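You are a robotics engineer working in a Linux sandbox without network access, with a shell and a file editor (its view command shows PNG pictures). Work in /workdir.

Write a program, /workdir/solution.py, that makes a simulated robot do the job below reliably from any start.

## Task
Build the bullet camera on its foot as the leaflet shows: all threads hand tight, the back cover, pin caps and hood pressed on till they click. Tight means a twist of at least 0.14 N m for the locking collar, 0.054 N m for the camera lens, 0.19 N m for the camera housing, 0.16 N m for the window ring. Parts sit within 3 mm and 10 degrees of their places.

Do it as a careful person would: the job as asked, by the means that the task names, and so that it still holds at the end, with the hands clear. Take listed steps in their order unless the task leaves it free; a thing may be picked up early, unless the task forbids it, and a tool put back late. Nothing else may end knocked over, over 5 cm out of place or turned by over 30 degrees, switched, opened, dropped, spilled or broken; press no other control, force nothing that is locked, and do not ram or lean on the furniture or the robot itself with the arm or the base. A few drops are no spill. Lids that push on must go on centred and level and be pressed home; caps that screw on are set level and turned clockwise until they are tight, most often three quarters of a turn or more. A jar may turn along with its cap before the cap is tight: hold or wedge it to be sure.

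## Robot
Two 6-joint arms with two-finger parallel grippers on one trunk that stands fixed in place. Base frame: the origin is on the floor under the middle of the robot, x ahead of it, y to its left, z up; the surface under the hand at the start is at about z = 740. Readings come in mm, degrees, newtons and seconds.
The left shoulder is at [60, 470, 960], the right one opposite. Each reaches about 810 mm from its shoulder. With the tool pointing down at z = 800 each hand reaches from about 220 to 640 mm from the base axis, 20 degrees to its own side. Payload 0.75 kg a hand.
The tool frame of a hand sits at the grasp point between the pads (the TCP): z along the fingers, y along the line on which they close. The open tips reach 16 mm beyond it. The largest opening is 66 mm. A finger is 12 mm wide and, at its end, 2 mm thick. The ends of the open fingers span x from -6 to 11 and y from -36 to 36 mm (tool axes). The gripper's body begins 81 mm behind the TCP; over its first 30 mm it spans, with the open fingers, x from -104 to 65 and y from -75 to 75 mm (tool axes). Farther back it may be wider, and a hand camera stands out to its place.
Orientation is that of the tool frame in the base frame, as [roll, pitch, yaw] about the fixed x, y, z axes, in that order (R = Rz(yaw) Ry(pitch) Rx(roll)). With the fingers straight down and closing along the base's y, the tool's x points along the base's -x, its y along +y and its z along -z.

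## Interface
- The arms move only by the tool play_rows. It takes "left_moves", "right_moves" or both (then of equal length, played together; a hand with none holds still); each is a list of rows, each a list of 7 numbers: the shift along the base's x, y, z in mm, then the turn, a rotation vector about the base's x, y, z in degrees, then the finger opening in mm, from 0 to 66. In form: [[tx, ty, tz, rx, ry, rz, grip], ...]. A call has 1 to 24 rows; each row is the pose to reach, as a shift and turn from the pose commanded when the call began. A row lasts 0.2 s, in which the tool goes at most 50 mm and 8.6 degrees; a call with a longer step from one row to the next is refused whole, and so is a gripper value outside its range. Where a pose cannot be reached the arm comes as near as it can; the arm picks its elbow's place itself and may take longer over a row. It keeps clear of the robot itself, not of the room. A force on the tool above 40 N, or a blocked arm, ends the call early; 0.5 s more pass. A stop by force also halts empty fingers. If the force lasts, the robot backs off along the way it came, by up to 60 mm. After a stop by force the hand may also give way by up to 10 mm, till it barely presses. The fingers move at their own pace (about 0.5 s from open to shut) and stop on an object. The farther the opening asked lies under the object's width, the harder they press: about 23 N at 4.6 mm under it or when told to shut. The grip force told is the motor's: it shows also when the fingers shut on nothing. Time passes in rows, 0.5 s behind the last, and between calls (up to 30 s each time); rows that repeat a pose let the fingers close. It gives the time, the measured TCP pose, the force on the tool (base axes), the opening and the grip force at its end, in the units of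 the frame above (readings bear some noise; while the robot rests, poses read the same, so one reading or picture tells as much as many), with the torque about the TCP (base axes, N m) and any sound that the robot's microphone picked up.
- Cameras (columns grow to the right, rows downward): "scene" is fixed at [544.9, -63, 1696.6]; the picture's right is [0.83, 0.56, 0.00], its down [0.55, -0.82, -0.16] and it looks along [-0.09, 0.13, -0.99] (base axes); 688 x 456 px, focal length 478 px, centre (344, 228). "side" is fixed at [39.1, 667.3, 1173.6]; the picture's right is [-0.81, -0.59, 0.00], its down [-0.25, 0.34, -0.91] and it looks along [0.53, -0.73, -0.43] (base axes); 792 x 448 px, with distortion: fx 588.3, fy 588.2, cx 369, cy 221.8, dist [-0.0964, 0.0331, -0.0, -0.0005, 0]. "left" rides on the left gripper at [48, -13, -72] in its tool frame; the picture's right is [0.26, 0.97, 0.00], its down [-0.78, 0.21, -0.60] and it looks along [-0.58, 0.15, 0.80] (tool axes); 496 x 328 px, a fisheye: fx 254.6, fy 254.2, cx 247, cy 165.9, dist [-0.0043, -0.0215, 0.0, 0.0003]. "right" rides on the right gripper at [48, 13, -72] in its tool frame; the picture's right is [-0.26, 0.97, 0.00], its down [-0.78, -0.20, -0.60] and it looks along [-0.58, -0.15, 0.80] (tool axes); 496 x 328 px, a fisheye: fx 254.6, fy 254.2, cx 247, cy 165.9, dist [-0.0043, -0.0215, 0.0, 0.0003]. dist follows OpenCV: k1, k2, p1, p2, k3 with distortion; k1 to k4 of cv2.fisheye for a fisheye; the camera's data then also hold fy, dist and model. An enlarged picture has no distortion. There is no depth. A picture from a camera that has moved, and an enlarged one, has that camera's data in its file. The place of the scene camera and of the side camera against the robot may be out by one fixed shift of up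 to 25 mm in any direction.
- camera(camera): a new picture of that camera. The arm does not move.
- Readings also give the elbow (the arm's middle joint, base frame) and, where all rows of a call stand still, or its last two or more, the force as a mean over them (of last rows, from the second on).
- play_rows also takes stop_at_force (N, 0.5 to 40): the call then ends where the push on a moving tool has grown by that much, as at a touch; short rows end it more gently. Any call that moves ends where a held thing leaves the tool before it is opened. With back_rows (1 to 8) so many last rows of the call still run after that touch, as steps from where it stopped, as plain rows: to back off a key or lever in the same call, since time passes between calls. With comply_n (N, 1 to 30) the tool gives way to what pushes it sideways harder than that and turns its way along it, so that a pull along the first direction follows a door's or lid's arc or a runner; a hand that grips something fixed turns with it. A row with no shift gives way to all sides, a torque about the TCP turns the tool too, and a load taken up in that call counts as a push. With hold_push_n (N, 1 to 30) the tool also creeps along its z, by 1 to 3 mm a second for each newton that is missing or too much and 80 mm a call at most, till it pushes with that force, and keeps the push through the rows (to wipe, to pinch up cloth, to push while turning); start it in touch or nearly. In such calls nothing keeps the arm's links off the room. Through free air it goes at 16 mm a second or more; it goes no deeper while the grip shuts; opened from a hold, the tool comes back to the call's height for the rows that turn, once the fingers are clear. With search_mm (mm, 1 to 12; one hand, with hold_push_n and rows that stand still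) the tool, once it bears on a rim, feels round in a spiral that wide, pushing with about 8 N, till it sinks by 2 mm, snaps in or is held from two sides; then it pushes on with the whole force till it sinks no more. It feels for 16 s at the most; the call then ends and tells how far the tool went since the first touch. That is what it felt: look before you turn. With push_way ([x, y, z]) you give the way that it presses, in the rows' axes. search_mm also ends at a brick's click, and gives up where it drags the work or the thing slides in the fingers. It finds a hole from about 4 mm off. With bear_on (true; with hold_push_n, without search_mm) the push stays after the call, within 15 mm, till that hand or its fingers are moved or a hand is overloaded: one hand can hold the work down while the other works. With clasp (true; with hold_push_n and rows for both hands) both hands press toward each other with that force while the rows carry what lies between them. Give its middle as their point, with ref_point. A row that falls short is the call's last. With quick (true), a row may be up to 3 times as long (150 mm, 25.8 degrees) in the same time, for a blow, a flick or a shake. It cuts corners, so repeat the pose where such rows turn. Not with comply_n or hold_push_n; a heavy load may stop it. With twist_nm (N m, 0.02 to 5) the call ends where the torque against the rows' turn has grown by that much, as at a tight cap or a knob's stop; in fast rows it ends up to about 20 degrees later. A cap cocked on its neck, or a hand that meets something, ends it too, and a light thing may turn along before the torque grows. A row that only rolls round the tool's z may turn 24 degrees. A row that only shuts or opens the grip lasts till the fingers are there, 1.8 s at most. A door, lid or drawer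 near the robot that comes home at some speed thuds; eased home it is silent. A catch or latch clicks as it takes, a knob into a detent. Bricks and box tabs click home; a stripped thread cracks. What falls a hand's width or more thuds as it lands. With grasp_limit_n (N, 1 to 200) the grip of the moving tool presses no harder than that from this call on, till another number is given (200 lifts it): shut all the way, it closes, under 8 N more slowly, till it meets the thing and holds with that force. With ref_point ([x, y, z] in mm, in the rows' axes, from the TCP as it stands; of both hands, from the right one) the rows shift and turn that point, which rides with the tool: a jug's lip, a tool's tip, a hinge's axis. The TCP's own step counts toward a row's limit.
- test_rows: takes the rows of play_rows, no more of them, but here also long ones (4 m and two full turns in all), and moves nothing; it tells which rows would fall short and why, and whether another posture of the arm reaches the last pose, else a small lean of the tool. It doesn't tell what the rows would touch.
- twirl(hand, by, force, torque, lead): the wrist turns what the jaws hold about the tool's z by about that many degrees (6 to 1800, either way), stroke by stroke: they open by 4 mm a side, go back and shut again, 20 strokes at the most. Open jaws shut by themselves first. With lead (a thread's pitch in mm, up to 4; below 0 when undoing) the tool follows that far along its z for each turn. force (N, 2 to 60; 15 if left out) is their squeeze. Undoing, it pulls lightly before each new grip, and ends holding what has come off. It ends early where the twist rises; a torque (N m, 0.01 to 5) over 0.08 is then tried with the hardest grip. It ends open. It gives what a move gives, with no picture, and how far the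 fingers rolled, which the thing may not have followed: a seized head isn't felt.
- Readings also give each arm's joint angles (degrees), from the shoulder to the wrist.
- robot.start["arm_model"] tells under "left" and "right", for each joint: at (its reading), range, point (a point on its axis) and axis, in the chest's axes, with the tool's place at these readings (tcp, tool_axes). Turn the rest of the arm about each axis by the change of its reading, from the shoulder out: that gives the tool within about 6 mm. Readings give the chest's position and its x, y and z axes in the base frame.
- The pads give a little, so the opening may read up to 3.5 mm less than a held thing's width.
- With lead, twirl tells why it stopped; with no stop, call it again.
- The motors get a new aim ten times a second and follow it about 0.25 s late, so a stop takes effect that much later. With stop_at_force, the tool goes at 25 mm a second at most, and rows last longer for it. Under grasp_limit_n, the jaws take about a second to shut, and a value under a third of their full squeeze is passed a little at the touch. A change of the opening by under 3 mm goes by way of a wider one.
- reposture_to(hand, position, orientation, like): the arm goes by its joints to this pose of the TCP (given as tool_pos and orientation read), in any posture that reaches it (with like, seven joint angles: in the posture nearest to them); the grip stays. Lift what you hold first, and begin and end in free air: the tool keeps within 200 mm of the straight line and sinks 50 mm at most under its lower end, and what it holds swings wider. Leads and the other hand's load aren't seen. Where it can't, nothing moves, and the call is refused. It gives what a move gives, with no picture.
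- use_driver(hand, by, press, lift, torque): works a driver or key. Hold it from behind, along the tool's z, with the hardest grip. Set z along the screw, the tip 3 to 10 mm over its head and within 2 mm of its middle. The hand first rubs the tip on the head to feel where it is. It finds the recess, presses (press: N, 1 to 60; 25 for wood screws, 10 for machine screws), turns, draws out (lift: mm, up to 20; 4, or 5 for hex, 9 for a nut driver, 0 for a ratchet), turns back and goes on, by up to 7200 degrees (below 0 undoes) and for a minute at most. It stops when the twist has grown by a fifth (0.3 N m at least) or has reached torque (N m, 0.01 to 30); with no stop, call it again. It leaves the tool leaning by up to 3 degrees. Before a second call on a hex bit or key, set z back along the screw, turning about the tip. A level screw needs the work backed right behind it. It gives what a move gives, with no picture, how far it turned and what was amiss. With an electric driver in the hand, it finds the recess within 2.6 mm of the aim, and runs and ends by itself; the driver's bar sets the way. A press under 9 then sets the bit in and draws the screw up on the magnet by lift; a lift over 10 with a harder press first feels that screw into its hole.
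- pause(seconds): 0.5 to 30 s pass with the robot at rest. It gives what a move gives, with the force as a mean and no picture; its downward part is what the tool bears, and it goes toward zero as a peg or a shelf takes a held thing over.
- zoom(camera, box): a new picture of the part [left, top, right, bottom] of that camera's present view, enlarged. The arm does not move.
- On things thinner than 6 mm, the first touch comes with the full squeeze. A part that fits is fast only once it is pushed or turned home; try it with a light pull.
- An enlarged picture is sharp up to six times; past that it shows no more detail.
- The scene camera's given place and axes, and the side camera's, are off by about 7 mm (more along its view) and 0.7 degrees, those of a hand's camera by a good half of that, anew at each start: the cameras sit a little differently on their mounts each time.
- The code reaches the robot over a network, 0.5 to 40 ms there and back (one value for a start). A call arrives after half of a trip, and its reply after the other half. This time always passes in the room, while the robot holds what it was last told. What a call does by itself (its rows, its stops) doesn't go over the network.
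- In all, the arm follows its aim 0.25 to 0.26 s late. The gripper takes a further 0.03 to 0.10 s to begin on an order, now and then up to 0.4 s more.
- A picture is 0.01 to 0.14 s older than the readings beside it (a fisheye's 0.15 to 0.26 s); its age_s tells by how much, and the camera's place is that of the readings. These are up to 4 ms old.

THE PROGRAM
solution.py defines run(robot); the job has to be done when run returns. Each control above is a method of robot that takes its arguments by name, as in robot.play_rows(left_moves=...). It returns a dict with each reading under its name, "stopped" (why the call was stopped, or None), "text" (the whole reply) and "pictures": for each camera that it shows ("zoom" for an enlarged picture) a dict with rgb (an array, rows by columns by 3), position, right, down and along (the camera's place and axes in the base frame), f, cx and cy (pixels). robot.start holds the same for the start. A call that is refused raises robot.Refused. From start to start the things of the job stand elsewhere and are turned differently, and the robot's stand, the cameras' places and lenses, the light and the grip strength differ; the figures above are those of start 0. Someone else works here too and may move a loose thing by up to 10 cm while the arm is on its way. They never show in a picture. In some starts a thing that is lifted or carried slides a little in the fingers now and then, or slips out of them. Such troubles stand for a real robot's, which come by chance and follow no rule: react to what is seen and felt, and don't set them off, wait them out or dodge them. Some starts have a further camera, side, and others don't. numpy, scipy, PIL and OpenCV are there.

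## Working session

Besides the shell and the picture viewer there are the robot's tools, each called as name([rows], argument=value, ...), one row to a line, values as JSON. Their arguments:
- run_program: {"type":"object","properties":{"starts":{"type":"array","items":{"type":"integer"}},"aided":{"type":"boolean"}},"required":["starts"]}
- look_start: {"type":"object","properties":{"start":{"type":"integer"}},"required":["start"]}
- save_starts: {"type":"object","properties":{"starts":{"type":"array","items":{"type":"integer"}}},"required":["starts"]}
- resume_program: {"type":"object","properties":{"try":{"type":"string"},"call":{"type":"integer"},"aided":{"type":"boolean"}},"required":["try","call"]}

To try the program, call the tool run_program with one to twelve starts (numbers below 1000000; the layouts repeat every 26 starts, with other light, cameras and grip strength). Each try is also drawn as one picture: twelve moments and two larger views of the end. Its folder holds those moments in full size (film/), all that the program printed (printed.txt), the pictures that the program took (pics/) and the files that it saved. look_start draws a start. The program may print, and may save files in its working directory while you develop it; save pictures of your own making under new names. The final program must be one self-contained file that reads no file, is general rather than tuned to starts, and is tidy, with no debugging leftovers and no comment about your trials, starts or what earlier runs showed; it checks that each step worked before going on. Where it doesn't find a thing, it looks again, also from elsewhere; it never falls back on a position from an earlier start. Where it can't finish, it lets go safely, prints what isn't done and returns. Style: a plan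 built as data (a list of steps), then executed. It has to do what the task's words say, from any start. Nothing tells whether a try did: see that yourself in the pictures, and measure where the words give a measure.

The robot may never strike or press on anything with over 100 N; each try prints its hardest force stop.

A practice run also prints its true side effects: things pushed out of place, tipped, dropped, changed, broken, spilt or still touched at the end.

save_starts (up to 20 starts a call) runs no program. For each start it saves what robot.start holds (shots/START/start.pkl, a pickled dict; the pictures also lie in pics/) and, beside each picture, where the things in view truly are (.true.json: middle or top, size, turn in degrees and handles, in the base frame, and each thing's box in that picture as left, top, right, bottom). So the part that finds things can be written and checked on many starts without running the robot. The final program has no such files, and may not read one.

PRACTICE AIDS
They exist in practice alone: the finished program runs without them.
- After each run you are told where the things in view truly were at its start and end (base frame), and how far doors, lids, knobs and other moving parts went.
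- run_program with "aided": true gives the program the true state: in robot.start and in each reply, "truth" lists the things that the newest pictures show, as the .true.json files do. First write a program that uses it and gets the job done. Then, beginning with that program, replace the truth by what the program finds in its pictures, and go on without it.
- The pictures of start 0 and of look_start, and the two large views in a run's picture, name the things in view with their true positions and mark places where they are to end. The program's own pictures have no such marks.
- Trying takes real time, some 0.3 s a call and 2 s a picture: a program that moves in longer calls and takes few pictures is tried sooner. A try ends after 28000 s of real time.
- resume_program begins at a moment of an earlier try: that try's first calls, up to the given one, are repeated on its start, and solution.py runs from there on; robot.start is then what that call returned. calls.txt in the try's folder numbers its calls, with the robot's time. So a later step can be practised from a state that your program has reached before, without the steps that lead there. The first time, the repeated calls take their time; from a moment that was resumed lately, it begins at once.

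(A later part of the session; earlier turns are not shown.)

```bash
cd /workdir; cat src/a_maths.py src/b_shapes.py src/c_parts.py
```

```text
"""Build the bullet camera on its foot, in the order of the leaflet.

Lengths are in mm, angles in degrees, poses are 4 x 4 matrices.
"""
import functools
import itertools
from dataclasses import dataclass, field

import cv2
import numpy as np
from scipy.spatial import ConvexHull
from scipy.spatial.transform import Rotation

cv2.setNumThreads(1)


# ---------------------------------------------------------------- poses

UP = np.array([0.0, 0.0, 1.0])
norm = np.linalg.norm


def unit(v):
    v = np.asarray(v, float)
    return v / (norm(v, axis=-1, keepdims=True) + 1e-12)


def rot(vector):
    return cv2.Rodrigues(np.radians(np.asarray(vector, float)))[0]


def rotvec(R):
    return np.degrees(Rotation.from_matrix(R[:3, :3]).as_rotvec())


def pose(p=(0, 0, 0), R=None):
    T = np.eye(4)
    T[:3, 3] = p
    if R is not None:
        T[:3, :3] = R
    return T


def turn(x=0.0, y=0.0, z=0.0):
    return pose(R=rot([x, y, z]))


def lift(z):
    return pose((0, 0, z))


def inv(T):
    return pose(-T[:3, :3].T @ T[:3, 3], T[:3, :3].T)


def apply(T, points):
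    return np.asarray(points, float) @ T[:3, :3].T + T[:3, 3]


def nudged(T, step):
    """T shifted by step[:3] and turned about its own origin by step[3:], both in outer axes."""
    return pose(T[:3, 3] + step[:3], rot(step[3:]) @ T[:3, :3])


def gap(A, B):
    """The step that nudges A into B."""
    return np.r_[B[:3, 3] - A[:3, 3], rotvec(B[:3, :3] @ A[:3, :3].T)]


def swing(a, b):
    """The shortest turn that takes direction a to direction b."""
    axis = np.cross(a, b)
    if norm(axis) < 1e-9:
        axis = np.cross(a, [0.6, 0.8, 0.0]) + np.cross(a, [0.0, 0.0, 0.1])
    return rot(unit(axis) * angle(a, b))


def angle(a, b):
    return float(np.degrees(np.arccos(np.clip(unit(a) @ unit(b), -1, 1))))


def wrap(a, period=360.0):
    return (a + period / 2) % period - period / 2


def yaw_of(T):
    return float(np.degrees(np.arctan2(T[1, 0] - T[0, 1], T[0, 0] + T[1, 1])))
# ---------------------------------------------------------------- shapes

class Shape:
    """A rigid shape: turned profiles and convex blocks, with points along its edges.

    An edge point holds its place, its tangent, the normals of the two faces that meet there,
    whether it shows as a crease (and not only as an outline), and a tag.
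    """

    def __init__(self, step=1.5):
        self.step = step
        self.bands = np.zeros((0, 6))       # x, y, r0, z0, r1, z1
        self.walls = []                     # x, y, r, z0, z1, tag
        self.blocks = []                    # planes n . p + d <= 0
        self.facets = []                    # the blocks' triangles
        self.edges = np.zeros((0, 14))
        self.tags = []

    def _tag(self, name):
        self.tags.append(name)
        return len(self.tags) - 1

    def _add(self, points, tangent, face_a, face_b, crease, name):
        columns = [np.broadcast_to(v, points.shape) for v in (points, tangent, face_a, face_b)]
        marks = np.tile([crease, self._tag(name)], (len(points), 1))
        self.edges = np.vstack([self.edges, np.hstack(columns + [marks])])

    def circle(self, r, z, at=(0, 0), faces=((0, 1), (0, 1)), crease=True):
        count = int(np.clip(2 * np.pi * r / self.step, 16, 120))
        a = np.arange(count) * 2 * np.pi / count
        out = np.c_[np.cos(a), np.sin(a), 0 * a]
        self._add(out * r + [*at, z], np.cross(UP, out), *(out * n[0] + UP * n[1] for n in faces),
                  crease, f"circle {r} {z} {at}")
        return self

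    def line(self, a, b, faces=(UP, UP), crease=True):
        a, b = np.array(a, float), np.array(b, float)
        count = int(np.clip(norm(b - a) / self.step, 3, 100))
        t = (np.arange(count) + 0.5)[:, None] / count
        self._add(a + t * (b - a), unit(b - a), *faces, crease, f"line {a} {b}")
        return self

    def lathe(self, profile, at=(0, 0)):
        """A turned solid. The corners (r, z[, mark]) go up the outside and down the inside.

        The mark "crease" makes a corner show from all sides, "hidden" keeps it and the wall above
        it out of the edges.
        """
        corners = np.array([c[:2] for c in profile], float)
        ahead = np.roll(corners, -1, axis=0)
        normals = unit(np.c_[ahead[:, 1] - corners[:, 1], corners[:, 0] - ahead[:, 0]])
        for i, ((r, z), (r1, z1)) in enumerate(zip(corners, ahead)):
            mark = profile[i][2:]
            if r > 0 or r1 > 0:
                self.bands = np.vstack([self.bands, [*at, r, z, r1, z1]])
            if "hidden" in mark:
                continue
            if r > 0.5:
                self.circle(r, z, at, (normals[i - 1], normals[i]), "crease" in mark)
            if r == r1 and z1 > z + 1.4:
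                self.walls.append((*at, r, z, z1, self._tag(f"wall {r} {z} {at}")))
        return self

    def block(self, corners):
        hull = ConvexHull(np.array(corners, float))
        self.blocks.append(np.unique(hull.equations.round(6), axis=0))
        self.facets.append(hull.points[hull.simplices])
        return self

    def box(self, x, y, z, crease=True, edges=True):
        spans = np.array([sorted(x), sorted(y), sorted(z)], float)
        self.block(list(itertools.product(*spans)))
        for axis, i, j in itertools.product(range(3 if edges else 0), (0, 1), (0, 1)):
            u, v = (axis + 1) % 3, (axis + 2) % 3
            ends = np.zeros((2, 3))
            ends[:, axis], ends[:, u], ends[:, v] = spans[axis], spans[u, i], spans[v, j]
            self.line(*ends, (np.eye(3)[u] * (2 * i - 1), np.eye(3)[v] * (2 * j - 1)), crease)
        return self

    def include(self, other, T):
        """Take in another shape, which stands upright at T."""
        first = len(self.tags)
        self.tags += other.tags
        e = other.edges
        turned = [e[:, i:i + 3] @ T[:3, :3].T for i in (3, 6, 9)]
        self.edges = np.vstack([self.edges, np.hstack([apply(T, e[:, :3]), *turned, e[:, 12:] + (0, first)])])
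        for x, y, r0, z0, r1, z1 in other.bands:
            x, y, z = apply(T, (x, y, 0))
            self.bands = np.vstack([self.bands, (x, y, r0, z0 + z, r1, z1 + z)])
        for x, y, r, z0, z1, tag in other.walls:
            x, y, z = apply(T, (x, y, 0))
            self.walls.append((x, y, r, z0 + z, z1 + z, tag + first))
        self.blocks += [planes @ inv(T) for planes in other.blocks]
        return self

    def surface(self, step, blocks=slice(None)):
        """Points all over the shape, about step apart."""
        points = [np.zeros((0, 3))]
        for x, y, r0, z0, r1, z1 in self.bands:
            for r, z in np.linspace((r0, z0), (r1, z1), int(np.hypot(r1 - r0, z1 - z0) / step) + 2):
                a = np.linspace(0, 2 * np.pi, int(2 * np.pi * r / step) + 4, endpoint=False)
                points.append(np.c_[x + r * np.cos(a), y + r * np.sin(a), z + 0 * a])
        for a, b, c in itertools.chain(*self.facets[blocks]):
            count = int(max(norm(b - a), norm(c - a), norm(c - b)) / step) + 1
            u, v = np.array([(i, j) for i in range(count + 1) for j in range(count + 1 - i)]).T[..., None] / count
            points.append(a + u * (b - a) + v * (c - a))
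        points = np.vstack(points)
        return points[np.unique(np.round(points / (0.6 * step)), axis=0, return_index=True)[1]]

    def outline(self, eye):
        """The edge points that face the eye: places, tangents, outward directions and tags."""
        e = self.edges
        sight = unit(eye - e[:, :3])
        a, b = (sight * e[:, 6:9]).sum(1), (sight * e[:, 9:12]).sum(1)
        front, back = np.maximum(a, b), np.minimum(a, b)
        e = e[(front > 0.08) & ((back < 0) | (e[:, 12] > 0))]
        parts = [np.c_[e[:, :6], unit(e[:, 6:9] + e[:, 9:12]), e[:, 13]]]
        for x, y, r, z0, z1, tag in self.walls:
            d = eye[:2] - (x, y)
            if norm(d) < max(1.1 * r, 0.12 * abs(eye[2] - z0)):
                continue
            count = int(max(2, (z1 - z0) / self.step))
            rows = np.zeros((2, count, 10))
            for row, side in zip(rows, (-1, 1)):
                a = np.arctan2(d[1], d[0]) + side * np.arccos(r / norm(d))
                row[:] = (x + r * np.cos(a), y + r * np.sin(a), 0, 0, 0, 1, np.cos(a), np.sin(a), 0, tag)
                row[:, 2] = z0 + (z1 - z0) * (np.arange(count) + 0.5) / count
            parts.append(rows.reshape(-1, 10))
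        rows = np.vstack(parts)
        return rows[:, :3], rows[:, 3:6], rows[:, 6:9], rows[:, 9].astype(int)

    def hides(self, points, eye):
        """Which of the points this shape hides from the eye."""
        ray = eye - points
        hidden = np.zeros(len(points), bool)
        if len(self.bands):
            x, y, r0, z0, r1, z1 = self.bands.T
            px, py, pz = points[:, :1] - x, points[:, 1:2] - y, points[:, 2:]
            dx, dy, dz = ray[:, :1], ray[:, 1:2], ray[:, 2:] + 1e-9
            flat = z0 == z1
            t = (z0 - pz) / dz
            r = np.hypot(px + t * dx, py + t * dy)
            hit = flat & (t > 0) & (t < 1) & ((r - r0) * (r - r1) < 0)
            slope = (r1 - r0) / np.where(flat, 1, z1 - z0)
            pr, dr = r0 + slope * (pz - z0), slope * dz
            a, b, c = dx * dx + dy * dy - dr * dr + 1e-9, px * dx + py * dy - pr * dr, px * px + py * py - pr * pr
            square = b * b - a * c
            for side in (-1, 1):
                t = (side * np.sqrt(np.abs(square)) - b) / a
                z = pz + t * dz
                hit |= (square > 0) & (t > 0) & (t < 1) & ((z - z0) * (z - z1) < 0)
            hidden |= hit.any(1)
        for planes in self.blocks:
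            height, rate = points @ planes[:, :3].T + planes[:, 3], ray @ planes[:, :3].T + 1e-9
            t = -height / rate
            enter, leave = np.where(rate < 0, t, 0).max(1), np.where(rate > 0, t, 1).min(1)
            hidden |= np.maximum(enter, 0) < np.minimum(leave, 1)
        return hidden
# ---------------------------------------------------------------- the kit
# A part's frame has z along its axis, from its lowest face up. The kit's frame lies on the mat
# under the foot, with x towards the leaflet.

CREASE, HIDDEN = "crease", "hidden"
PINS = ((0, -17), (0, 17))
MAT = (-210, 110), (-300, 300)
TABLE = -10.0


def tube(r, z0, z1, bore=0.0, mark=()):
    return [(bore, z0), (r, z0), (r, z1, *mark), (bore, z1, *mark)]


def foot_shape():
    s = Shape().box((-28, 28), (-28, 28), (0, 7), edges=False)
    s.lathe([(0, 7), (12, 7), (12, 29.7), (9.9, 30, HIDDEN), (9.9, 40.5, HIDDEN), (9.4, 42, CREASE), (0, 42)])
    corners = [(4.3, 6.3, 42), (-4.3, 6.3, 42), (-4.3, -6.3, 42), (4.3, -6.3, 42)]
    for i, at in enumerate(itertools.product((-20, 20), repeat=2)):
        s.circle(2.25, 7.2, at).line(corners[i - 1], corners[i])
    return s


def cover_shape():
    s = Shape().box((-4, 4), (-6, 6), (0, 25))
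    s.lathe([(0, 25), (27.8, 25), (27.8, 25.3, HIDDEN), (28, 25.4), (28, 30, CREASE), (24.7, 30, HIDDEN), (24.7, 39), (23, 41), (0, 41)])
    for at in PINS:
        s.lathe([(0, 41), (1.5, 41), (1.5, 73.5), (0.5, 76), (0, 76)], at)
    return s


def board_shape():
    s = Shape().lathe(tube(22.3, 0, 1.6))
    for at in PINS:
        s.circle(1.95, 1.6, at)
    return s


def power_shape():
    s = board_shape().box((-9, 9), (-7, 7), (1.6, 10.1))
    for x in (-5.7, 5.7):
        s.line((x, -7, 10.3), (x, 7, 10.3))
    return s


def hood_shape():
    s = Shape().lathe([(28.4, 0), (31, 0), (31, 28.5), (25, 28.5, CREASE), (25, 26.3), (28.4, 26.3, HIDDEN)])
    arc = np.radians(np.linspace(-90, 90, 13))
    rim = np.c_[np.cos(arc), np.sin(arc), 0 * arc]
    top = 30 + 17 * rim[:, 0]
    for i in range(12):
        s.block([r * rim[j] + UP * z for r in (29, 30.8) for j in (i, i + 1) for z in (28.5, top[j])])
        out = unit(rim[i] + rim[i + 1])
        s.line(31 * rim[i] + UP * top[i], 31 * rim[i + 1] + UP * top[i + 1], (out, UP), False)
        s.line(29 * rim[i] + UP * top[i], 29 * rim[i + 1] + UP * top[i + 1], (-out, UP), False)
    return s


def kit_shape():
    s = Shape(2.5).box(*MAT, (TABLE, 0), edges=False)
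    corners = [(MAT[0][i], MAT[1][j], 0) for i, j in ((0, 0), (1, 0), (1, 1), (0, 1))]
    for i in range(4):
        s.line(corners[i - 1], corners[i])
    for (x, y), (a, b), height in NESTS:
        s.box((x - a, x + a), (y - b, y + b), (0, height))
    for y in (223, 247):
        s.box((14, 76), (y - 3, y + 3), (0, 8))
    return s


def stands_shape():
    s = Shape()
    for kind in ("power", "sensor", "infrared"):
        s.lathe(tube(20, 0, 8), STANDS[kind][:2])
    return s


STANDS = {"seal": (45, 231, 8), "power": (-45, 235, 8), "sensor": (-135, 235, 8), "infrared": (-135, 155, 8)}
NESTS = (((0, 0), (36.5, 36.5), 7.2), ((20, 125), (10.2, 12.2), 14.0), ((-75, -85), (12.2, 12.2), 5.2))

SHAPES = {
    "kit": kit_shape(),
    "stands": stands_shape(),
    "foot": foot_shape(),
    "collar": Shape().lathe([(10.3, 0), (14.9, 0), (14.9, 12, CREASE), (10.3, 12, CREASE)]),
    "cover": cover_shape(),
    "seal": Shape().lathe(tube(28, 0, 4, 25.2)),
    "power": power_shape(),
    "sensor": board_shape().lathe([(6.3, 1.6), (9, 1.6, CREASE), (9, 9.6, CREASE), (7.1, 10, CREASE)]),
    "infrared": board_shape().lathe([(9, 1.6), (12, 1.6, CREASE), (12, 8.6, CREASE), (9, 9, CREASE)]),
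    "spacer": Shape(0.8).lathe([(1.9, 0), (4.5, 0), (4.5, 10.7, CREASE), (2.5, 11, HIDDEN), (1.9, 10.3, CREASE)]),
    "cap": Shape(0.8).lathe([(0, 0), (4.5, 0), (4.5, 11.2, CREASE), (3.3, 12.2), (0, 12.2)]),
    "lens": Shape(1).lathe([(0, 0), (5.9, 0), (5.9, 6, HIDDEN), (8, 6), (8, 25), (7, 26), (0, 26)]),
    "housing": Shape(2).lathe([(25, 0), (28, 0), (28, 54, CREASE), (26, 54, HIDDEN), (25, 53, CREASE)]),
    "window": Shape().lathe([(21, 0), (24.5, 0), (24.5, 7, HIDDEN), (28, 7), (28, 16, CREASE), (21, 16, CREASE)]),
    "hood": hood_shape(),
}
```

```bash
cd /workdir; cat src/d_vision.py src/e_kinematics.py src/f_calibration.py src/g_gripper.py
```

```text
# ---------------------------------------------------------------- fitting shapes to pictures

def camera_pose(picture):
    U, _, V = np.linalg.svd(np.array([picture[k] for k in ("right", "down", "along")]).T)
    return pose(picture["position"], U @ V)


def project(lens, points):
    """Pixels of points that are given in the camera's frame."""
    x, y, z = np.moveaxis(points, -1, 0)
    if lens.get("model") == "fisheye":
        r = np.hypot(x, y) + 1e-9
        a = np.arctan2(r, z)
        scale = a * (1 + sum(k * a ** (2 * i + 2) for i, k in enumerate(lens["dist"]))) / r
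    else:
        scale = 1 / np.maximum(z, 1e-3)
    return np.stack([lens["f"] * x * scale + lens["cx"],
                     lens.get("fy", lens["f"]) * y * scale + lens["cy"]], -1) - PIXEL_CENTRE


PIXEL_CENTRE = 0.5


class View:
    """A picture, the pose of its camera, and the shapes (with poses) that may hide things in it."""

    def __init__(self, picture, T, screens=()):
        self.lens = {k: v for k, v in picture.items() if k != "rgb"}
        self.rgb = picture["rgb"]
        self.T = T
        self.screens = list(screens)
        self.image = cv2.GaussianBlur(np.sqrt(self.rgb.astype(np.float32) + 20) * 20, (0, 0), 0.7)
        self.fields = {}

    def pixels(self, points):
        return project(self.lens, apply(inv(self.T), points))

    def within(self, pixels, margin=3):
        size = np.array(self.rgb.shape[1::-1])
        return ((pixels > margin) & (pixels < size - 1 - margin)).all(-1)

    def scale(self, point):
        """Pixels to a mm at that point."""
        return self.lens["f"] / norm(point - self.T[:3, 3])

    def sample(self, image, pixels):
        flat = pixels.reshape(len(pixels), -1, 2).astype(np.float32)
        values = cv2.remap(image, flat, None, cv2.INTER_LINEAR, borderMode=cv2.BORDER_REPLICATE)
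        return values.reshape(*pixels.shape[:-1], -1)

    def field(self, blur):
        """Edge strength by direction (as a doubled angle), spread over about blur pixels."""
        if blur not in self.fields:
            image = cv2.GaussianBlur(self.image, (0, 0), 0.5 * blur)
            gx, gy = (cv2.Scharr(image, -1, *d) * (np.hypot(0.5 * blur, 1.0) / 12.8) for d in ((1, 0), (0, 1)))
            xx, yy, xy = (gx * gx).sum(2), (gy * gy).sum(2), (gx * gy).sum(2)
            total = xx + yy
            peak = cv2.dilate(total, np.ones((2 * int(1.5 * blur) + 1,) * 2, np.uint8))
            self.fields[blur] = np.dstack([xx - yy, 2 * xy]) / (np.sqrt(total * peak) + 14 ** 2)[..., None]
        return self.fields[blur]

    def edges_of(self, shape, T, others=()):
        """The shape's edge points that show in this picture: places, tangents (shape frame), tags."""
        eye = apply(inv(T), self.T[:3, 3])
        points, tangents, out, tags = shape.outline(eye)
        keep = np.flatnonzero(self.within(self.pixels(apply(T, points))))
        for screen, at in [(shape, T), *others, *self.screens]:
            if len(keep):
                loose = points[keep] + 0.1 * out[keep] + 0.3 * unit(eye - points[keep])
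                keep = keep[~screen.hides(apply(inv(at) @ T, loose), apply(inv(at), self.T[:3, 3]))]
        return points[keep], tangents[keep], tags[keep]

    def normals(self, points, tangents):
        pixels = self.pixels(points)
        along = unit(self.pixels(points + 0.05 * tangents) - pixels)
        return pixels, along[:, ::-1] * (1, -1)

    def offsets(self, pixels, normals, reach):
        """How far along its normal each point has an edge of the picture, and how clear that is."""
        steps = np.arange(-int(reach) - 2, int(reach) + 3, dtype=float)
        sideways = normals[:, ::-1] * (1, -1)
        grid = pixels[:, None] + steps[:, None] * normals[:, None]
        rows = [self.sample(self.image, grid + k * sideways[:, None]) for k in (-1.5, 0, 1.5)]
        profile = sum(rows) / 3
        across = norm(profile[:, 2:] - profile[:, :-2], axis=2)
        lengthwise = norm(rows[2] - rows[0], axis=2)[:, 2:-2] / 1.5
        left, mid, right = across[:, :-2], across[:, 1:-1], across[:, 2:]
        strength = np.maximum(mid - 1.2 * lengthwise, 0) * (mid >= left) * (mid > right)
        clear = strength / (strength + 14) * (strength > 4)
        best = (clear * np.exp(-1.5 * (steps[2:-2] / reach) ** 2)).argmax(1)
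        pick = np.arange(len(pixels)), best
        fine = 0.5 * (left - right)[pick] / np.minimum((left - 2 * mid + right)[pick], -1e-6)
        return steps[2:-2][best] + np.clip(fine, -0.5, 0.5), clear[pick]


@dataclass
class Fit:
    T: np.ndarray
    share: float = 0.0                      # of the visible edge points, how many lie on edges
    count: int = 0
    weight: np.ndarray = None               # information that the pictures give on a nudge of T


def best_shift(view, pixels, normals, reach):
    """The shift in the picture, of reach pixels at most, that lays the points best on edges."""
    blur = 1.5 if reach < 20 else 2.5 if reach < 45 else 4.0
    stride = max(1, len(pixels) // 160)
    pixels, normals = pixels[::stride], normals[::stride]
    ticks = np.arange(-(reach // blur), reach // blur + 1) * blur
    shifts = np.stack(np.meshgrid(ticks, ticks), -1).reshape(-1, 2)
    shifts = shifts[norm(shifts, axis=1) <= reach + 0.1]
    doubled = np.c_[normals[:, 0] ** 2 - normals[:, 1] ** 2, 2 * normals[:, 0] * normals[:, 1]]
    values = (view.sample(view.field(blur), pixels[:, None] + shifts) * doubled[:, None]).sum(2)
    scores = np.maximum(values, -0.2).mean(0) - 0.04 * (norm(shifts, axis=1) / max(reach, 1)) ** 2
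    return shifts[scores.argmax()], scores.max()


def fit(shape, views, T, sigma, search=0.0, others=(), prior=None, reaches=(7, 5, 4, 3, 2.5, 2, 2)):
    """Move the shape from pose T till its edges lie on those of the pictures.

    sigma (spreads or a covariance) tells how sure the prior pose (T unless given) is along and about
    the outer axes; search is how far, in mm, the shape may lie from T across the line of sight.
    """
    prior = T if prior is None else prior
    stiff = np.linalg.inv(sigma if np.ndim(sigma) == 2 else np.diag(np.square(sigma)))
    result = Fit(T, weight=np.zeros((6, 6)))
    for i, reach in enumerate((None,) * (search > 0) + tuple(reaches)):
        if i < 2 or i % 3 == 0:
            seen = [(view, *view.edges_of(shape, T, others)[:2]) for view in views]
            seen = [entry for entry in seen if len(entry[1]) >= 6]
            if not seen:
                return Fit(T, weight=np.zeros((6, 6)))
        weight, pull, good, count = np.zeros((6, 6)), np.zeros(6), 0.0, 0
        for view, points, tangents in seen:
            points = apply(T, points)
            pixels, normals = view.normals(points, tangents @ T[:3, :3].T)
            if reach is None:
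                shift, _ = best_shift(view, pixels, normals, min(90, search * view.scale(points.mean(0))))
                offsets, trust = normals @ shift, np.full(len(points), 0.3)
            else:
                offsets, clear = view.offsets(pixels, normals, reach)
                trust = clear / (1 + (offsets / (0.35 * reach)) ** 2) ** 2 / (0.5 * reach) ** 2
                good += ((clear > 0) & (np.abs(offsets) < 1.3)).sum()
            slope = np.stack([((view.pixels(points + 0.01 * e) - pixels) * normals).sum(1) * 100
                              for e in np.eye(3)], 1)
            J = np.c_[slope, np.radians(np.cross(points - T[:3, 3], slope))]
            trust = trust * min(1.0, 150 / len(points)) * 2
            weight += J.T @ (J * trust[:, None])
            pull += J.T @ (offsets * trust)
            count += len(points)
        T = nudged(T, np.linalg.solve(weight + stiff, pull + stiff @ gap(T, prior)))
        result = Fit(T, good / count, count, weight)
    return result
# ---------------------------------------------------------------- kinematics

ELBOW_OFFSET, LINK, WRIST = 59.55, 300.0, 199.45
UPPER = float(np.hypot(ELBOW_OFFSET, LINK))
LOWEST = np.array([-170, -95, 24, -150, 12, -168])
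HIGHEST = np.array([170, 68, 150, 150, 120, 168])


def hinge(axis, degrees):
    c, s = np.cos(np.radians(degrees)), np.sin(np.radians(degrees))
    R = np.zeros(np.shape(degrees) + (3, 3))
    i, j = (axis + 1) % 3, (axis + 2) % 3
    R[..., axis, axis], R[..., i, i], R[..., j, j], R[..., j, i], R[..., i, j] = 1, c, c, s, -s
    return R


def forward(q, side):
    """Tool pose, joint axes and joint places, from the shoulder; side is 1 left and -1 right."""
    q = np.asarray(q, float)
    R, p = np.eye(3), np.zeros(q.shape[:-1] + (3,))
    axes, places = [], []
    links = (0, 0, 0), (ELBOW_OFFSET, 0, LINK), (0, 0, LINK), (0, 0, 0), (0, 0, 0), (0, 0, WRIST)
    for i, (axis, link) in enumerate(zip((2, 1, 1, 2, 1, 2), links)):
        sense = -side if axis == 2 else 1
        R = R @ hinge(axis, sense * q[..., i])
        axes.append(sense * R[..., axis])
        places.append(p)
        p = p + R @ np.array(link, float)
    T = np.zeros(q.shape[:-1] + (4, 4))
    T[..., :3, :3], T[..., :3, 3], T[..., 3, 3] = R, p, 1
    return T, np.stack(axes, -2), np.stack(places, -2)


def inverse(T, side):
    """Joint angles for tool poses; a pose out of reach gets a straight elbow."""
    wrist = T[..., :3, 3] - WRIST * T[..., :3, 2]
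    heading = np.degrees(np.arctan2(wrist[..., 1], wrist[..., 0]))
    bend = np.arccos(np.clip(((wrist ** 2).sum(-1) - UPPER ** 2 - LINK ** 2) / (2 * UPPER * LINK), -1, 1))
    lean = (np.arctan2(norm(wrist[..., :2], axis=-1), wrist[..., 2])
            - np.arctan2(LINK * np.sin(bend), UPPER + LINK * np.cos(bend)))
    crook = np.arctan2(ELBOW_OFFSET, LINK)
    M = np.swapaxes(hinge(2, heading) @ hinge(1, np.degrees(lean + bend)), -1, -2) @ T[..., :3, :3]
    return np.degrees(np.stack([
        -side * np.radians(heading), lean - crook, bend + crook,
        -side * np.arctan2(M[..., 1, 2], M[..., 0, 2]), np.arccos(np.clip(M[..., 2, 2], -1, 1)),
        -side * np.arctan2(M[..., 2, 1], -M[..., 2, 0])], -1))


def loads(q, side):
    """Rough torque of the arm's own weight on each joint, N m."""
    T, axes, places = forward(q, side)
    masses = ((2, 0.8, 0.7 * places[..., 2, :]), (3, 0.7, 0.4 * places[..., 2, :] + 0.6 * places[..., 3, :]),
              (6, 0.8, T[..., :3, 3] - 125 * T[..., :3, 2]))
    return sum((np.arange(6) < joints) * (axes * np.cross(at[..., None, :] - places, -0.00981 * kg * UP)).sum(-1)
               for joints, kg, at in masses)


def tool_pose(point, yaw, tilt, roll=0.0):
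    """Fingers down, leaning by tilt towards yaw; at roll 0 the camera is on the side they come from."""
    return pose(point) @ turn(z=yaw) @ turn(y=180 - tilt) @ turn(z=roll)
# ---------------------------------------------------------------- where a hand truly is

def cross_matrix(v):
    return np.cross(np.eye(3), v)


def carried(offset):
    """Turns a nudge about one origin into the same nudge about an origin that lies offset from it."""
    A = np.eye(6)
    A[:3, 3:] = -np.radians(cross_matrix(offset))
    return A


def locate(view, shape, doubt, search=0.0, reaches=(7, 5, 4, 3, 2.5, 2, 2)):
    """The pose of the view's camera, from a shape that stands at the origin of the view's frame."""
    A = carried(-view.T[:3, 3])
    found = fit(shape, [view], pose(), A @ doubt @ A.T, search, reaches=reaches)
    return Fit(inv(found.T) @ view.T, found.share, found.count, A.T @ found.weight @ A)


class Calibration:
    """Maps joint readings to true poses in the kit's frame, and learns from what the camera sees.

    The errors are: joint offsets, joint flex under load, the shoulder's place, the camera's mount.
    """

    SPREAD = np.array([1.2, 0.8, 0.8, 2.5, 2.0, 2.0] + [0.01, 0.06, 0.1, 0.4, 0.4, 0.01]
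                      + [12, 12, 6, 0.6, 0.6, 1.5] + [4, 4, 6, 0.5, 0.5, 0.5])
    UNMODELLED = np.diag([0.35, 0.35, 0.35, 0.1, 0.1, 0.1]) ** 2

    def __init__(self, side, shoulder, mount):
        self.side, self.shoulder, self.mount0 = side, shoulder, mount
        self.errors = np.zeros(24)
        self.covariance = np.diag(self.SPREAD ** 2)
        self.sightings = []
        self.mounts_seen = []

    @property
    def base(self):
        return nudged(self.shoulder, self.errors[12:18])

    @property
    def mount(self):
        return nudged(self.mount0, self.errors[18:])

    def bend(self, q):
        return self.errors[:6] + self.errors[6:12] * loads(q, self.side)

    def tool(self, q):
        return self.base @ forward(q + self.bend(q), self.side)[0]

    def joints(self, T):
        q = inverse(inv(self.base) @ T, self.side)
        return q - self.bend(q - self.errors[:6])

    def camera(self, q):
        """The camera's pose and how it moves with each error."""
        T, axes, places = forward(q + self.bend(q), self.side)
        base = self.base
        T, axes, places = base @ T, axes @ base[:3, :3].T, apply(base, places)
        C = T @ self.mount
        joints = np.c_[np.radians(np.cross(axes, C[:3, 3] - places)), axes].T
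        return C, np.hstack([joints, joints * loads(q, self.side), carried(C[:3, 3] - base[:3, 3]),
                             np.kron(np.eye(2), T[:3, :3])])

    def doubt(self, q):
        J = self.camera(q)[1]
        return J @ self.covariance @ J.T + self.UNMODELLED

    def learn(self, q=None, C=None, weight=None):
        """Take in a camera pose that was seen at readings q, and solve again."""
        if q is not None:
            weight = np.linalg.inv(np.linalg.inv(weight + 1e-6 * np.eye(6)) + self.UNMODELLED)
            self.sightings = self.sightings[:12] + self.sightings[12:][-24:] + [(q, C, weight)]
        for _ in range(3 if len(self.sightings) < 6 else 1):
            stiff, pull = np.diag(self.SPREAD ** -2.0), -self.errors / self.SPREAD ** 2
            for mount, weight in self.mounts_seen:
                stiff[18:, 18:] += weight
                pull[18:] += weight @ gap(self.mount, mount)
            for i, (q, seen, weight) in enumerate(self.sightings):
                C, J = self.camera(q)
                miss = gap(C, seen)
                if i < len(self.sightings) - 1:
                    weight = weight / (1 + miss @ weight @ miss / 25)
                stiff += J.T @ weight @ J
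                pull += J.T @ weight @ miss
            self.covariance = np.linalg.inv(stiff)
            self.errors = self.errors + self.covariance @ pull
# ---------------------------------------------------------------- the gripper, in its tool frame

GRIP = np.array([3.8, 0.0, 12.5])           # where the pads take hold
WIDEST, FULL = 66.0, 200.0                  # the largest opening, and no limit on the squeeze


@functools.lru_cache(None)
def gripper_shape(opening, padding=0.0):
    s = Shape()
    for side in (-1, 1):
        tip = itertools.product((-1.1 - padding, 8.7 + padding), (-padding, 2 + padding), [15 + padding])
        root = itertools.product((-17 - padding, 18 + padding), (4.4 - padding, 21.4 + padding), [-30])
        s.block([(x, side * (opening / 2 + y), z) for x, y, z in (*tip, *root)])
    for side in (-1, 1):
        s.box((-26, 30), side * (opening / 2 + np.array([4, 28])), (-75, -30), edges=False)
    s.box((-30, 20), (-77, 77), (-100, -72), edges=False)
    if not padding:
        s.box((20, 66), (-25, 25), (-110, -64), edges=False)
        s.box((-115, -25), (-25, 25), (-140, -95), edges=False)
        s.box((-32, 32), (-35, 35), (-260, -100), edges=False)
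    return s


def finger_edges(opening):
    s = Shape(1.2)
    seen = (unit((1, 0, -1)),) * 2
    for side in (-1, 1):
        for a, b in (((-1.1, 0, 15), (-16.95, 4.47, -30)), ((-1.1, 0, 15), (8.7, 0, 15)),
                     ((8.7, 1.97, 15), (18.02, 21.35, -30))):
            s.line(*((x, side * (opening / 2 + y), z) for x, y, z in (a, b)), seen)
    return s


def grasp_pose(height, yaw, tilt):
    """The tool's pose in the frame of a part that it holds at that height of its axis."""
    return tool_pose((0, 0, height), yaw, tilt) @ pose(-GRIP)


@functools.lru_cache(None)
def gripper_points(opening):
    """Points on the fingers, and points on the rest of the gripper."""
    shape = gripper_shape(opening)
    tips = np.vstack(shape.facets[:2]).reshape(-1, 3)
    return np.vstack([np.unique(tips, axis=0), shape.surface(5, slice(2))]), shape.surface(14, slice(2, None))
```

```bash
cd /workdir; cat src/h_arm.py src/i_bench.py src/j_planning.py
```

```text
# ---------------------------------------------------------------- one arm

PLAY = np.array([0.31, 0.88, 0.45, 0.14, 0.11, 0.29])   # how far friction lets each joint trail its aim
DROOP = np.array([0, 0.165, 0.19, 0.5, 0.5, 0])         # degrees of sag for each N m
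GIVE = np.array([0.165, 0.165, 0.19, 0.5, 0.5, 1.0])
GRIND = np.array([7, 24, 9, 2, 2, 1.3])
SPREAD, DOUBT, EFFORT, GAIN, SLACK, TWIST, UPRIGHT = 0.45, 0.1 * PLAY, 0.03, 0.35, 0.1, 0.05, 0.4
CHANCE = np.vstack([np.zeros(6), np.random.default_rng(0).normal(size=(400, 6))])


class Trouble(Exception):
    """A step did not work out."""


class Lost(Trouble):
    """A part is not where it was thought to be."""


class Arm:
    """Moves one arm in the kit's frame, allowing for the sag and the play of its joints."""

    def __init__(self, robot, hand):
        self.robot, self.hand, self.side = robot, hand, 1 if hand == "left" else -1
        self.shoulder = pose((60, 470 * self.side, 960))
        self.note(robot.start)
        self.lens = robot.start["pictures"][hand]
        self.mount0 = inv(self.read) @ inv(self.shoulder) @ camera_pose(self.lens)
        self.model = Calibration(self.side, self.shoulder, self.mount0)
        self.command = forward(self.q - self.sag(self.q), self.side)[0]
        self.park = inverse(inv(self.shoulder) @ tool_pose((330, 440 * self.side, 1020), 0, 0), self.side)
        self.opening = WIDEST
        self.held, self.hold = None, None   # the part in the fingers, and its pose in the tool's frame

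    def note(self, reply):
        self.reply, self.heard = reply, reply.get("heard") or ""
        R = Rotation.from_euler("xyz", self.reading("orientation"), degrees=True).as_matrix()
        self.read = inv(self.shoulder) @ pose(self.reading("tool_pos"), R)
        self.q = inverse(self.read, self.side)
        self.joints = self.reading("joint angles")[[0, 1, 3, 4, 5, 6]]
        self.width = float(self.reading("grip_width"))

    def reading(self, name):
        return np.array(self.reply[f"{self.hand}_{name}"], float)

    def sag(self, q):
        return DROOP * loads(q, self.side)

    @property
    def T(self):
        return self.model.tool(self.q)

    @property
    def lead(self):
        """How far each joint's aim is ahead of the joint, its sag aside."""
        return inverse(self.command, self.side) - self.joints + self.sag(self.joints)

    def assume(self, lead):
        """Take these for the joints' leads, and the command that goes with them for the present one."""
        self.command = forward(self.joints - self.sag(self.joints) + lead, self.side)[0]

    def play(self, commands, openings=None, **options):
        """Play commanded poses (from the shoulder) as rows; returns why it was stopped, if it was."""
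        openings = [self.opening] * len(commands) if openings is None else openings
        for first in range(0, len(commands), 20):
            part = slice(first, first + 20)
            rows = [[*map(float, gap(self.command, T)), float(opening)]
                    for T, opening in zip(commands[part], openings[part])]
            self.note(self.robot.play_rows(**{f"{self.hand}_moves": rows}, **options))
            self.command, self.opening = commands[part][-1], openings[part][-1]
            if self.reply["stopped"]:
                self.assume(np.zeros(6))
                return self.reply["stopped"]
        return None

    def shift(self, *steps, **options):
        """Rows that only shift, each given from the present command in the kit's axes."""
        return self.play([pose(self.model.base[:3, :3].T @ step) @ self.command for step in steps], **options)

    def grip(self, opening, **options):
        return self.play([self.command], [opening], **options)

    def close(self, squeeze):
        self.grip(0, grasp_limit_n=squeeze)

    def aims(self, path, lead):
        """Commands that take the joints along a path, each pulled through its play; and the last leads."""
        aims = []
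        for before, q in zip([self.q, *path], path):
            lead = np.clip(lead + 6 * (q - before), -PLAY, PLAY)
            aims.append(q - self.sag(q) + lead)
        return list(forward(np.array(aims), self.side)[0]), lead

    def follow(self, path, pace=1.0):
        """Go through free air along a path of joint readings, gathering speed and losing it gently."""
        path = np.array([self.q, *path])
        dense = np.vstack([np.linspace(a, b, 12, endpoint=False) for a, b in zip(path, path[1:])] + [path[-1:]])
        poses = forward(dense, self.side)[0]
        steps = np.array([gap(A, B) for A, B in zip(poses, poses[1:])])
        lengths = np.maximum(norm(steps[:, :3], axis=1) / 34, norm(steps[:, 3:], axis=1) / 6.5)
        way = np.r_[0, np.cumsum(lengths + 1e-9)]
        count = int(np.ceil(way[-1] / pace)) + 2
        speed = np.minimum(np.minimum(np.arange(1, count + 1), np.arange(count, 0, -1)), 3)
        marks = np.cumsum(speed) / speed.sum() * way[-1]
        rows = np.stack([np.interp(marks, way, joint) for joint in dense.T], 1)
        commands, lead = self.aims(list(rows), np.clip(self.lead, -PLAY, PLAY))
        stopped = self.play(commands)
        if not stopped:
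            self.assume(np.where(np.abs(lead) < PLAY, np.clip(self.lead, -PLAY, PLAY), lead))
        return stopped

    def glide(self, goal, pace=1.0):
        """Go through free air on a straight line."""
        start = self.T
        step = gap(start, goal)
        count = int(norm(step[:3]) / 8) + 1
        return self.follow([self.model.joints(nudged(start, step * (i + 1) / count)) for i in range(count)], pace)

    def miss(self, goal, point=GRIP):
        return goal - apply(self.T, point)

    def nudge(self, goal, point=GRIP, band=(-0.5, 0.5), free=True):
        """One small shift, chosen so that with the joints' play a point of the tool comes nearest the goal.

        Any height within the band round the goal will do.
        """
        T, axes, places = forward(self.q, self.side)
        moves = np.radians(np.cross(axes, apply(T, point) - places)) @ self.model.base[:3, :3].T
        per_mm = np.linalg.inv(np.c_[moves, axes])[:3]
        leads = self.lead + SPREAD * (CHANCE[:32, :3] @ per_mm) + CHANCE[32:64] * DOUBT
        miss = self.miss(goal, point)
        wanted = miss + UP * np.clip(-miss[2], *band)
        ways = np.array(list(itertools.product((-1, 0, 1), repeat=3)))
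        seeds = (ways * (PLAY[:3] + np.abs(wanted @ per_mm)[:3]) - self.lead[:3]) @ np.linalg.inv(per_mm[:, :3])
        for spread in (2, 1.2, 0.6, 0.25):
            shifts = (seeds[:, None] + spread * CHANCE[:400 // len(seeds), :3] * (1, 1, 2)).reshape(-1, 3)
            pulled = leads + (shifts @ per_mm)[:, None]
            moved = pulled - np.clip(pulled, -PLAY, PLAY)
            off = moved @ moves - miss
            off[..., 2] = UPRIGHT * (off[..., 2] - np.clip(off[..., 2], *band))
            costs = (np.square(off).sum(2) + EFFORT * np.square(moved).sum(2)).mean(1)
            costs += TWIST * np.square((moved @ axes).mean(1)).sum(1)
            costs += SLACK * np.square(np.minimum(pulled[..., 1].mean(1) - PLAY[1] + 0.2, 0))
            seeds = shifts[np.argsort(costs)[:max(1, len(seeds) // 4)]]
        before = self.joints
        self.shift(seeds[0], seeds[0])
        if free:
            moved, lead = self.joints - before, self.lead
            self.assume(lead + GAIN * (np.where(np.abs(moved) > 0.15, np.sign(moved) * PLAY, np.clip(lead, -PLAY, PLAY)) - lead))
        return self.miss(goal, point)

    def settle(self, goal, point=GRIP, across=0.4, band=(-1, 1), tries=10):
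        """Nudge till the point is that near the goal sideways, and within the band in height."""
        miss = self.miss(goal, point)
        for i in range(tries):
            if norm(miss[:2]) < across * (1 + 0.1 * i) and band[0] - 0.1 * i < -miss[2] < band[1] + 0.1 * i:
                break
            miss = self.nudge(goal, point, np.add(band, (0.4, -0.4)))
        return miss

    def bearing(self, q, force, point=GRIP):
        """The command under which the arm stays at q and pushes down with that force."""
        T, axes, places = forward(q, self.side)
        torque = (axes * np.cross(apply(T, point) - places, -0.001 * force * UP)).sum(1)
        return forward(q - self.sag(q) + GIVE * torque + PLAY * np.tanh(torque / (0.02 * GRIND)), self.side)[0]

    def view(self, around=None, size=40.0):
        """A picture of the hand's camera, enlarged round a point of the kit's frame if one is given."""
        if around is None:
            picture = self.robot.camera(camera=self.hand)["pictures"][self.hand]
        else:
            lens = self.lens
            point = apply(inv(self.T @ self.model.mount), around)
            limits = np.array(lens["rgb"].shape[1::-1])
            half = float(np.clip(lens["f"] * size / norm(point), 28, limits.min() / 2))
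            middle = np.clip(project(lens, point), half, limits - half)
            box = [float(v) for v in (*(middle - half), *(middle + half))]
            picture = self.robot.zoom(camera=self.hand, box=box)["pictures"]["zoom"]
        self.read = inv(self.shoulder) @ camera_pose(picture) @ inv(self.mount0)
        self.q = inverse(self.read, self.side)
        view = View(picture, self.T @ self.model.mount, [(gripper_shape(round(self.width), 0.8), self.T)])
        view.q, view.width = self.q, self.width
        return view

    def sight_fingers(self):
        """Learn from the fingers' edges how the camera sits on the gripper."""
        view = self.view(apply(self.T, (0, 0, -2)), 50)
        view.screens, shape, mount = [], finger_edges(self.width), self.model.mount
        doubt = self.model.covariance[18:, 18:] + np.diag([1, 1, 1, 0.1, 0.1, 0.1]) ** 2
        found = []
        for depth in (0, -5, 5, -10, 10):
            view.T = mount @ lift(depth)
            found.append(locate(view, shape, doubt, 14, (12, 9, 6, 4, 3, 2.5, 2, 2)))
            if found[-1].share > 0.8:
                break
        best = max(found, key=lambda f: f.share)
        if best.share > 0.55:
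            self.model.mounts_seen.append((best.T, best.weight / 2))
            self.model.learn()
        return best
# ---------------------------------------------------------------- what lies on the table

@dataclass(frozen=True)
class Kind:
    height: float                           # where on its axis the fingers take it
    width: float                            # how wide it is there
    symmetry: int = 0                       # in how many turns it fits; 0 for any


KINDS = {
    "collar": Kind(7, 29.8), "cover": Kind(36.5, 49.4, 2), "seal": Kind(1, 56),
    "power": Kind(-0.5, 44.6, 1), "sensor": Kind(-0.5, 44.6, 1), "infrared": Kind(-0.5, 44.6, 1),
    "spacer": Kind(6, 9), "cap": Kind(8, 9), "lens": Kind(21.5, 16),
    "housing": Kind(42, 56), "window": Kind(12.5, 56), "hood": Kind(19, 62, 1),
}


@dataclass(eq=False)
class Part:
    kind: str
    T: np.ndarray
    fitted: bool = False

    @property
    def shape(self):
        return SHAPES[self.kind]

    @property
    def points(self):
        return apply(self.T, cloud(self.kind))

    @property
    def middle(self):
        return apply(self.T, UP * length(self.kind) / 2)


@functools.lru_cache(None)
def cloud(kind, step=1.2):
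    return SHAPES[kind].surface(step, slice(1, None) if kind == "kit" else slice(None))


def length(kind):
    return cloud(kind)[:, 2].max()


def ground(point, margin=0):
    """The height of the mat or the table at a point."""
    return 0.0 if all(low - margin < v < high + margin for v, (low, high) in zip(point, MAT)) else TABLE


class Terrain:
    """The height of everything on the table, on a 1 mm grid in the kit's frame."""

    CORNER, SIZE = np.array([-420, -620]), np.array([800, 1240])
    MARGINS = (1, 3, 6, 12)

    def __init__(self, parts, clutter=None):
        self.heights = np.full(self.SIZE, TABLE, np.float32) if clutter is None else clutter.copy()
        (x0, y0), (x1, y1) = np.transpose(MAT) - self.CORNER
        self.heights[x0:x1 + 1, y0:y1 + 1] = 0
        for points in [cloud("kit"), cloud("stands")] + [part.points for part in parts]:
            np.maximum.at(self.heights, self.cells(points), points[:, 2])
        self.widened = {}

    def cells(self, points):
        cells = np.clip(np.rint(points[..., :2] - self.CORNER).astype(int), 0, self.SIZE - 1)
        return cells[..., 0], cells[..., 1]

    def above(self, points, margin):
        """How high the points are over all that lies within margin of them."""
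        if margin not in self.widened:
            disc = cv2.getStructuringElement(cv2.MORPH_ELLIPSE, (2 * margin + 1,) * 2)
            self.widened[margin] = cv2.dilate(self.heights, disc)
        return points[..., 2] - self.widened[margin][self.cells(points)]

    def room(self, poses, opening):
        """For each tool pose: the widest of the margins that the gripper keeps, or 0."""
        fingers, body = (points @ np.swapaxes(poses[:, :3, :3], 1, 2) + poses[:, None, :3, 3]
                         for points in gripper_points(opening))
        room = np.zeros(len(poses))
        for margin in self.MARGINS:
            wide = max(6, margin)
            free = (self.above(fingers, margin).min(1) > 0.4) & (self.above(body, wide).min(1) > 2 + margin / 2)
            room[free] = margin
        return room
# ---------------------------------------------------------------- choosing grasps

TILTS, YAWS = np.arange(-55, 126, 5), np.arange(0, 360, 10)
TURNS = np.array([[grasp_pose(0, yaw, tilt) for yaw in YAWS] for tilt in TILTS])
TIPS = np.array([(-1.1, 0, 15), (8.7, 0, 15)])


def strain(arm, poses):
    """How awkward tool poses are for an arm; infinite where it cannot take them."""
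    q = arm.model.joints(poses)
    spare = np.minimum(q - LOWEST, HIGHEST - q)
    cost = (np.maximum(1 - spare / (22, 22, 32, 70, 25, 30), 0) ** 2 * (3, 3, 5, 4, 4, 3)).sum(-1)
    return np.where((spare > 4).all(-1), cost + (q[..., 3] / 70) ** 2, np.inf)


def opening_for(kind, spare=13):
    return int(min(WIDEST, round(KINDS[kind].width + spare)))


def grasps(kind, T):
    """Tool poses, by tilt and yaw, that hold a part at T with the fingertips clear of the ground."""
    poses = T @ lift(KINDS[kind].height) @ TURNS
    lowest = (TIPS @ poses[..., 2, :3, None])[..., 0].min(-1) + poses[..., 2, 3]
    poses[..., 2, 3] += np.clip(ground(apply(T, UP * KINDS[kind].height), -4) + 1.4 - lowest, 0, 4.5)
    return poses


def hold_costs(arms, kind, T, terrain, rise, opening):
    """For each arm, tilt and yaw: the cost of holding a part at T, and of rising from there."""
    poses = grasps(kind, T)
    costs = np.array([np.maximum(strain(arm, poses), 0.5 * strain(arm, lift(rise) @ poses)) for arm in arms])
    lean = np.degrees(np.arccos(np.clip(-poses[..., 2, 2], -1, 1)))
    costs += np.where(lean < 58, (lean / 38) ** 2, np.inf)
    possible = np.isfinite(costs).any(0)
    room = terrain.room(poses[possible], opening)
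    costs[:, possible] += np.where(room > 0, np.interp(room, Terrain.MARGINS, (6, 2, 0.6, 0)), np.inf)
    return costs


def cheapest_leg(start, end, symmetry):
    """The best way to carry between two cost tables: its cost, the grasp, and its yaw at the end."""
    period = len(YAWS) // symmetry if symmetry else 1
    ends = end.reshape(*end.shape[:2], -1, period)
    total = start + np.tile(ends.min(2), len(YAWS) // period)
    arm, tilt, yaw = np.unravel_index(total.argmin(), total.shape)
    return total[arm, tilt, yaw], (arm, tilt, yaw), ends[arm, tilt, :, yaw % period].argmin() * period + yaw % period


def within_reach(arm, T):
    """T, drawn in towards the shoulder if the arm would be stretched too far."""
    for _ in range(40):
        if arm.model.joints(T)[2] > LOWEST[2] + 4:
            break
        T = pose(4 * unit((arm.model.base - T)[:3, 3] * (1, 1, 0))) @ T
    return T


def route(arm, goal, terrain, load):
    """Joint readings along the lowest way to a tool pose that passes well over everything."""
    points = np.vstack([*gripper_points(int(arm.opening)), load])[::3]
    ends = arm.T, goal
    for level in np.arange(min(T[2, 3] for T in ends), 300, 20):
        rises = [max(least, level - T[2, 3]) for least, T in zip((0, 12), ends)]
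        ups = [[arm.model.joints(within_reach(arm, lift(z) @ T)) for z in np.linspace(0, rise, int(rise / 15) + 2)]
               for rise, T in zip(rises, ends)]
        poses = arm.model.tool(np.linspace(ups[0][-1], ups[1][-1], 16))
        swept = points @ np.swapaxes(poses[:, :3, :3], 1, 2) + poses[:, None, :3, 3]
        away = max(norm(swept[0, :, :2] - swept[-1, :, :2], axis=1))
        if away < 8 or terrain.above(swept, 12).min() > 14:
            break
    return ups[0][1:] + ups[1][::-1]
```

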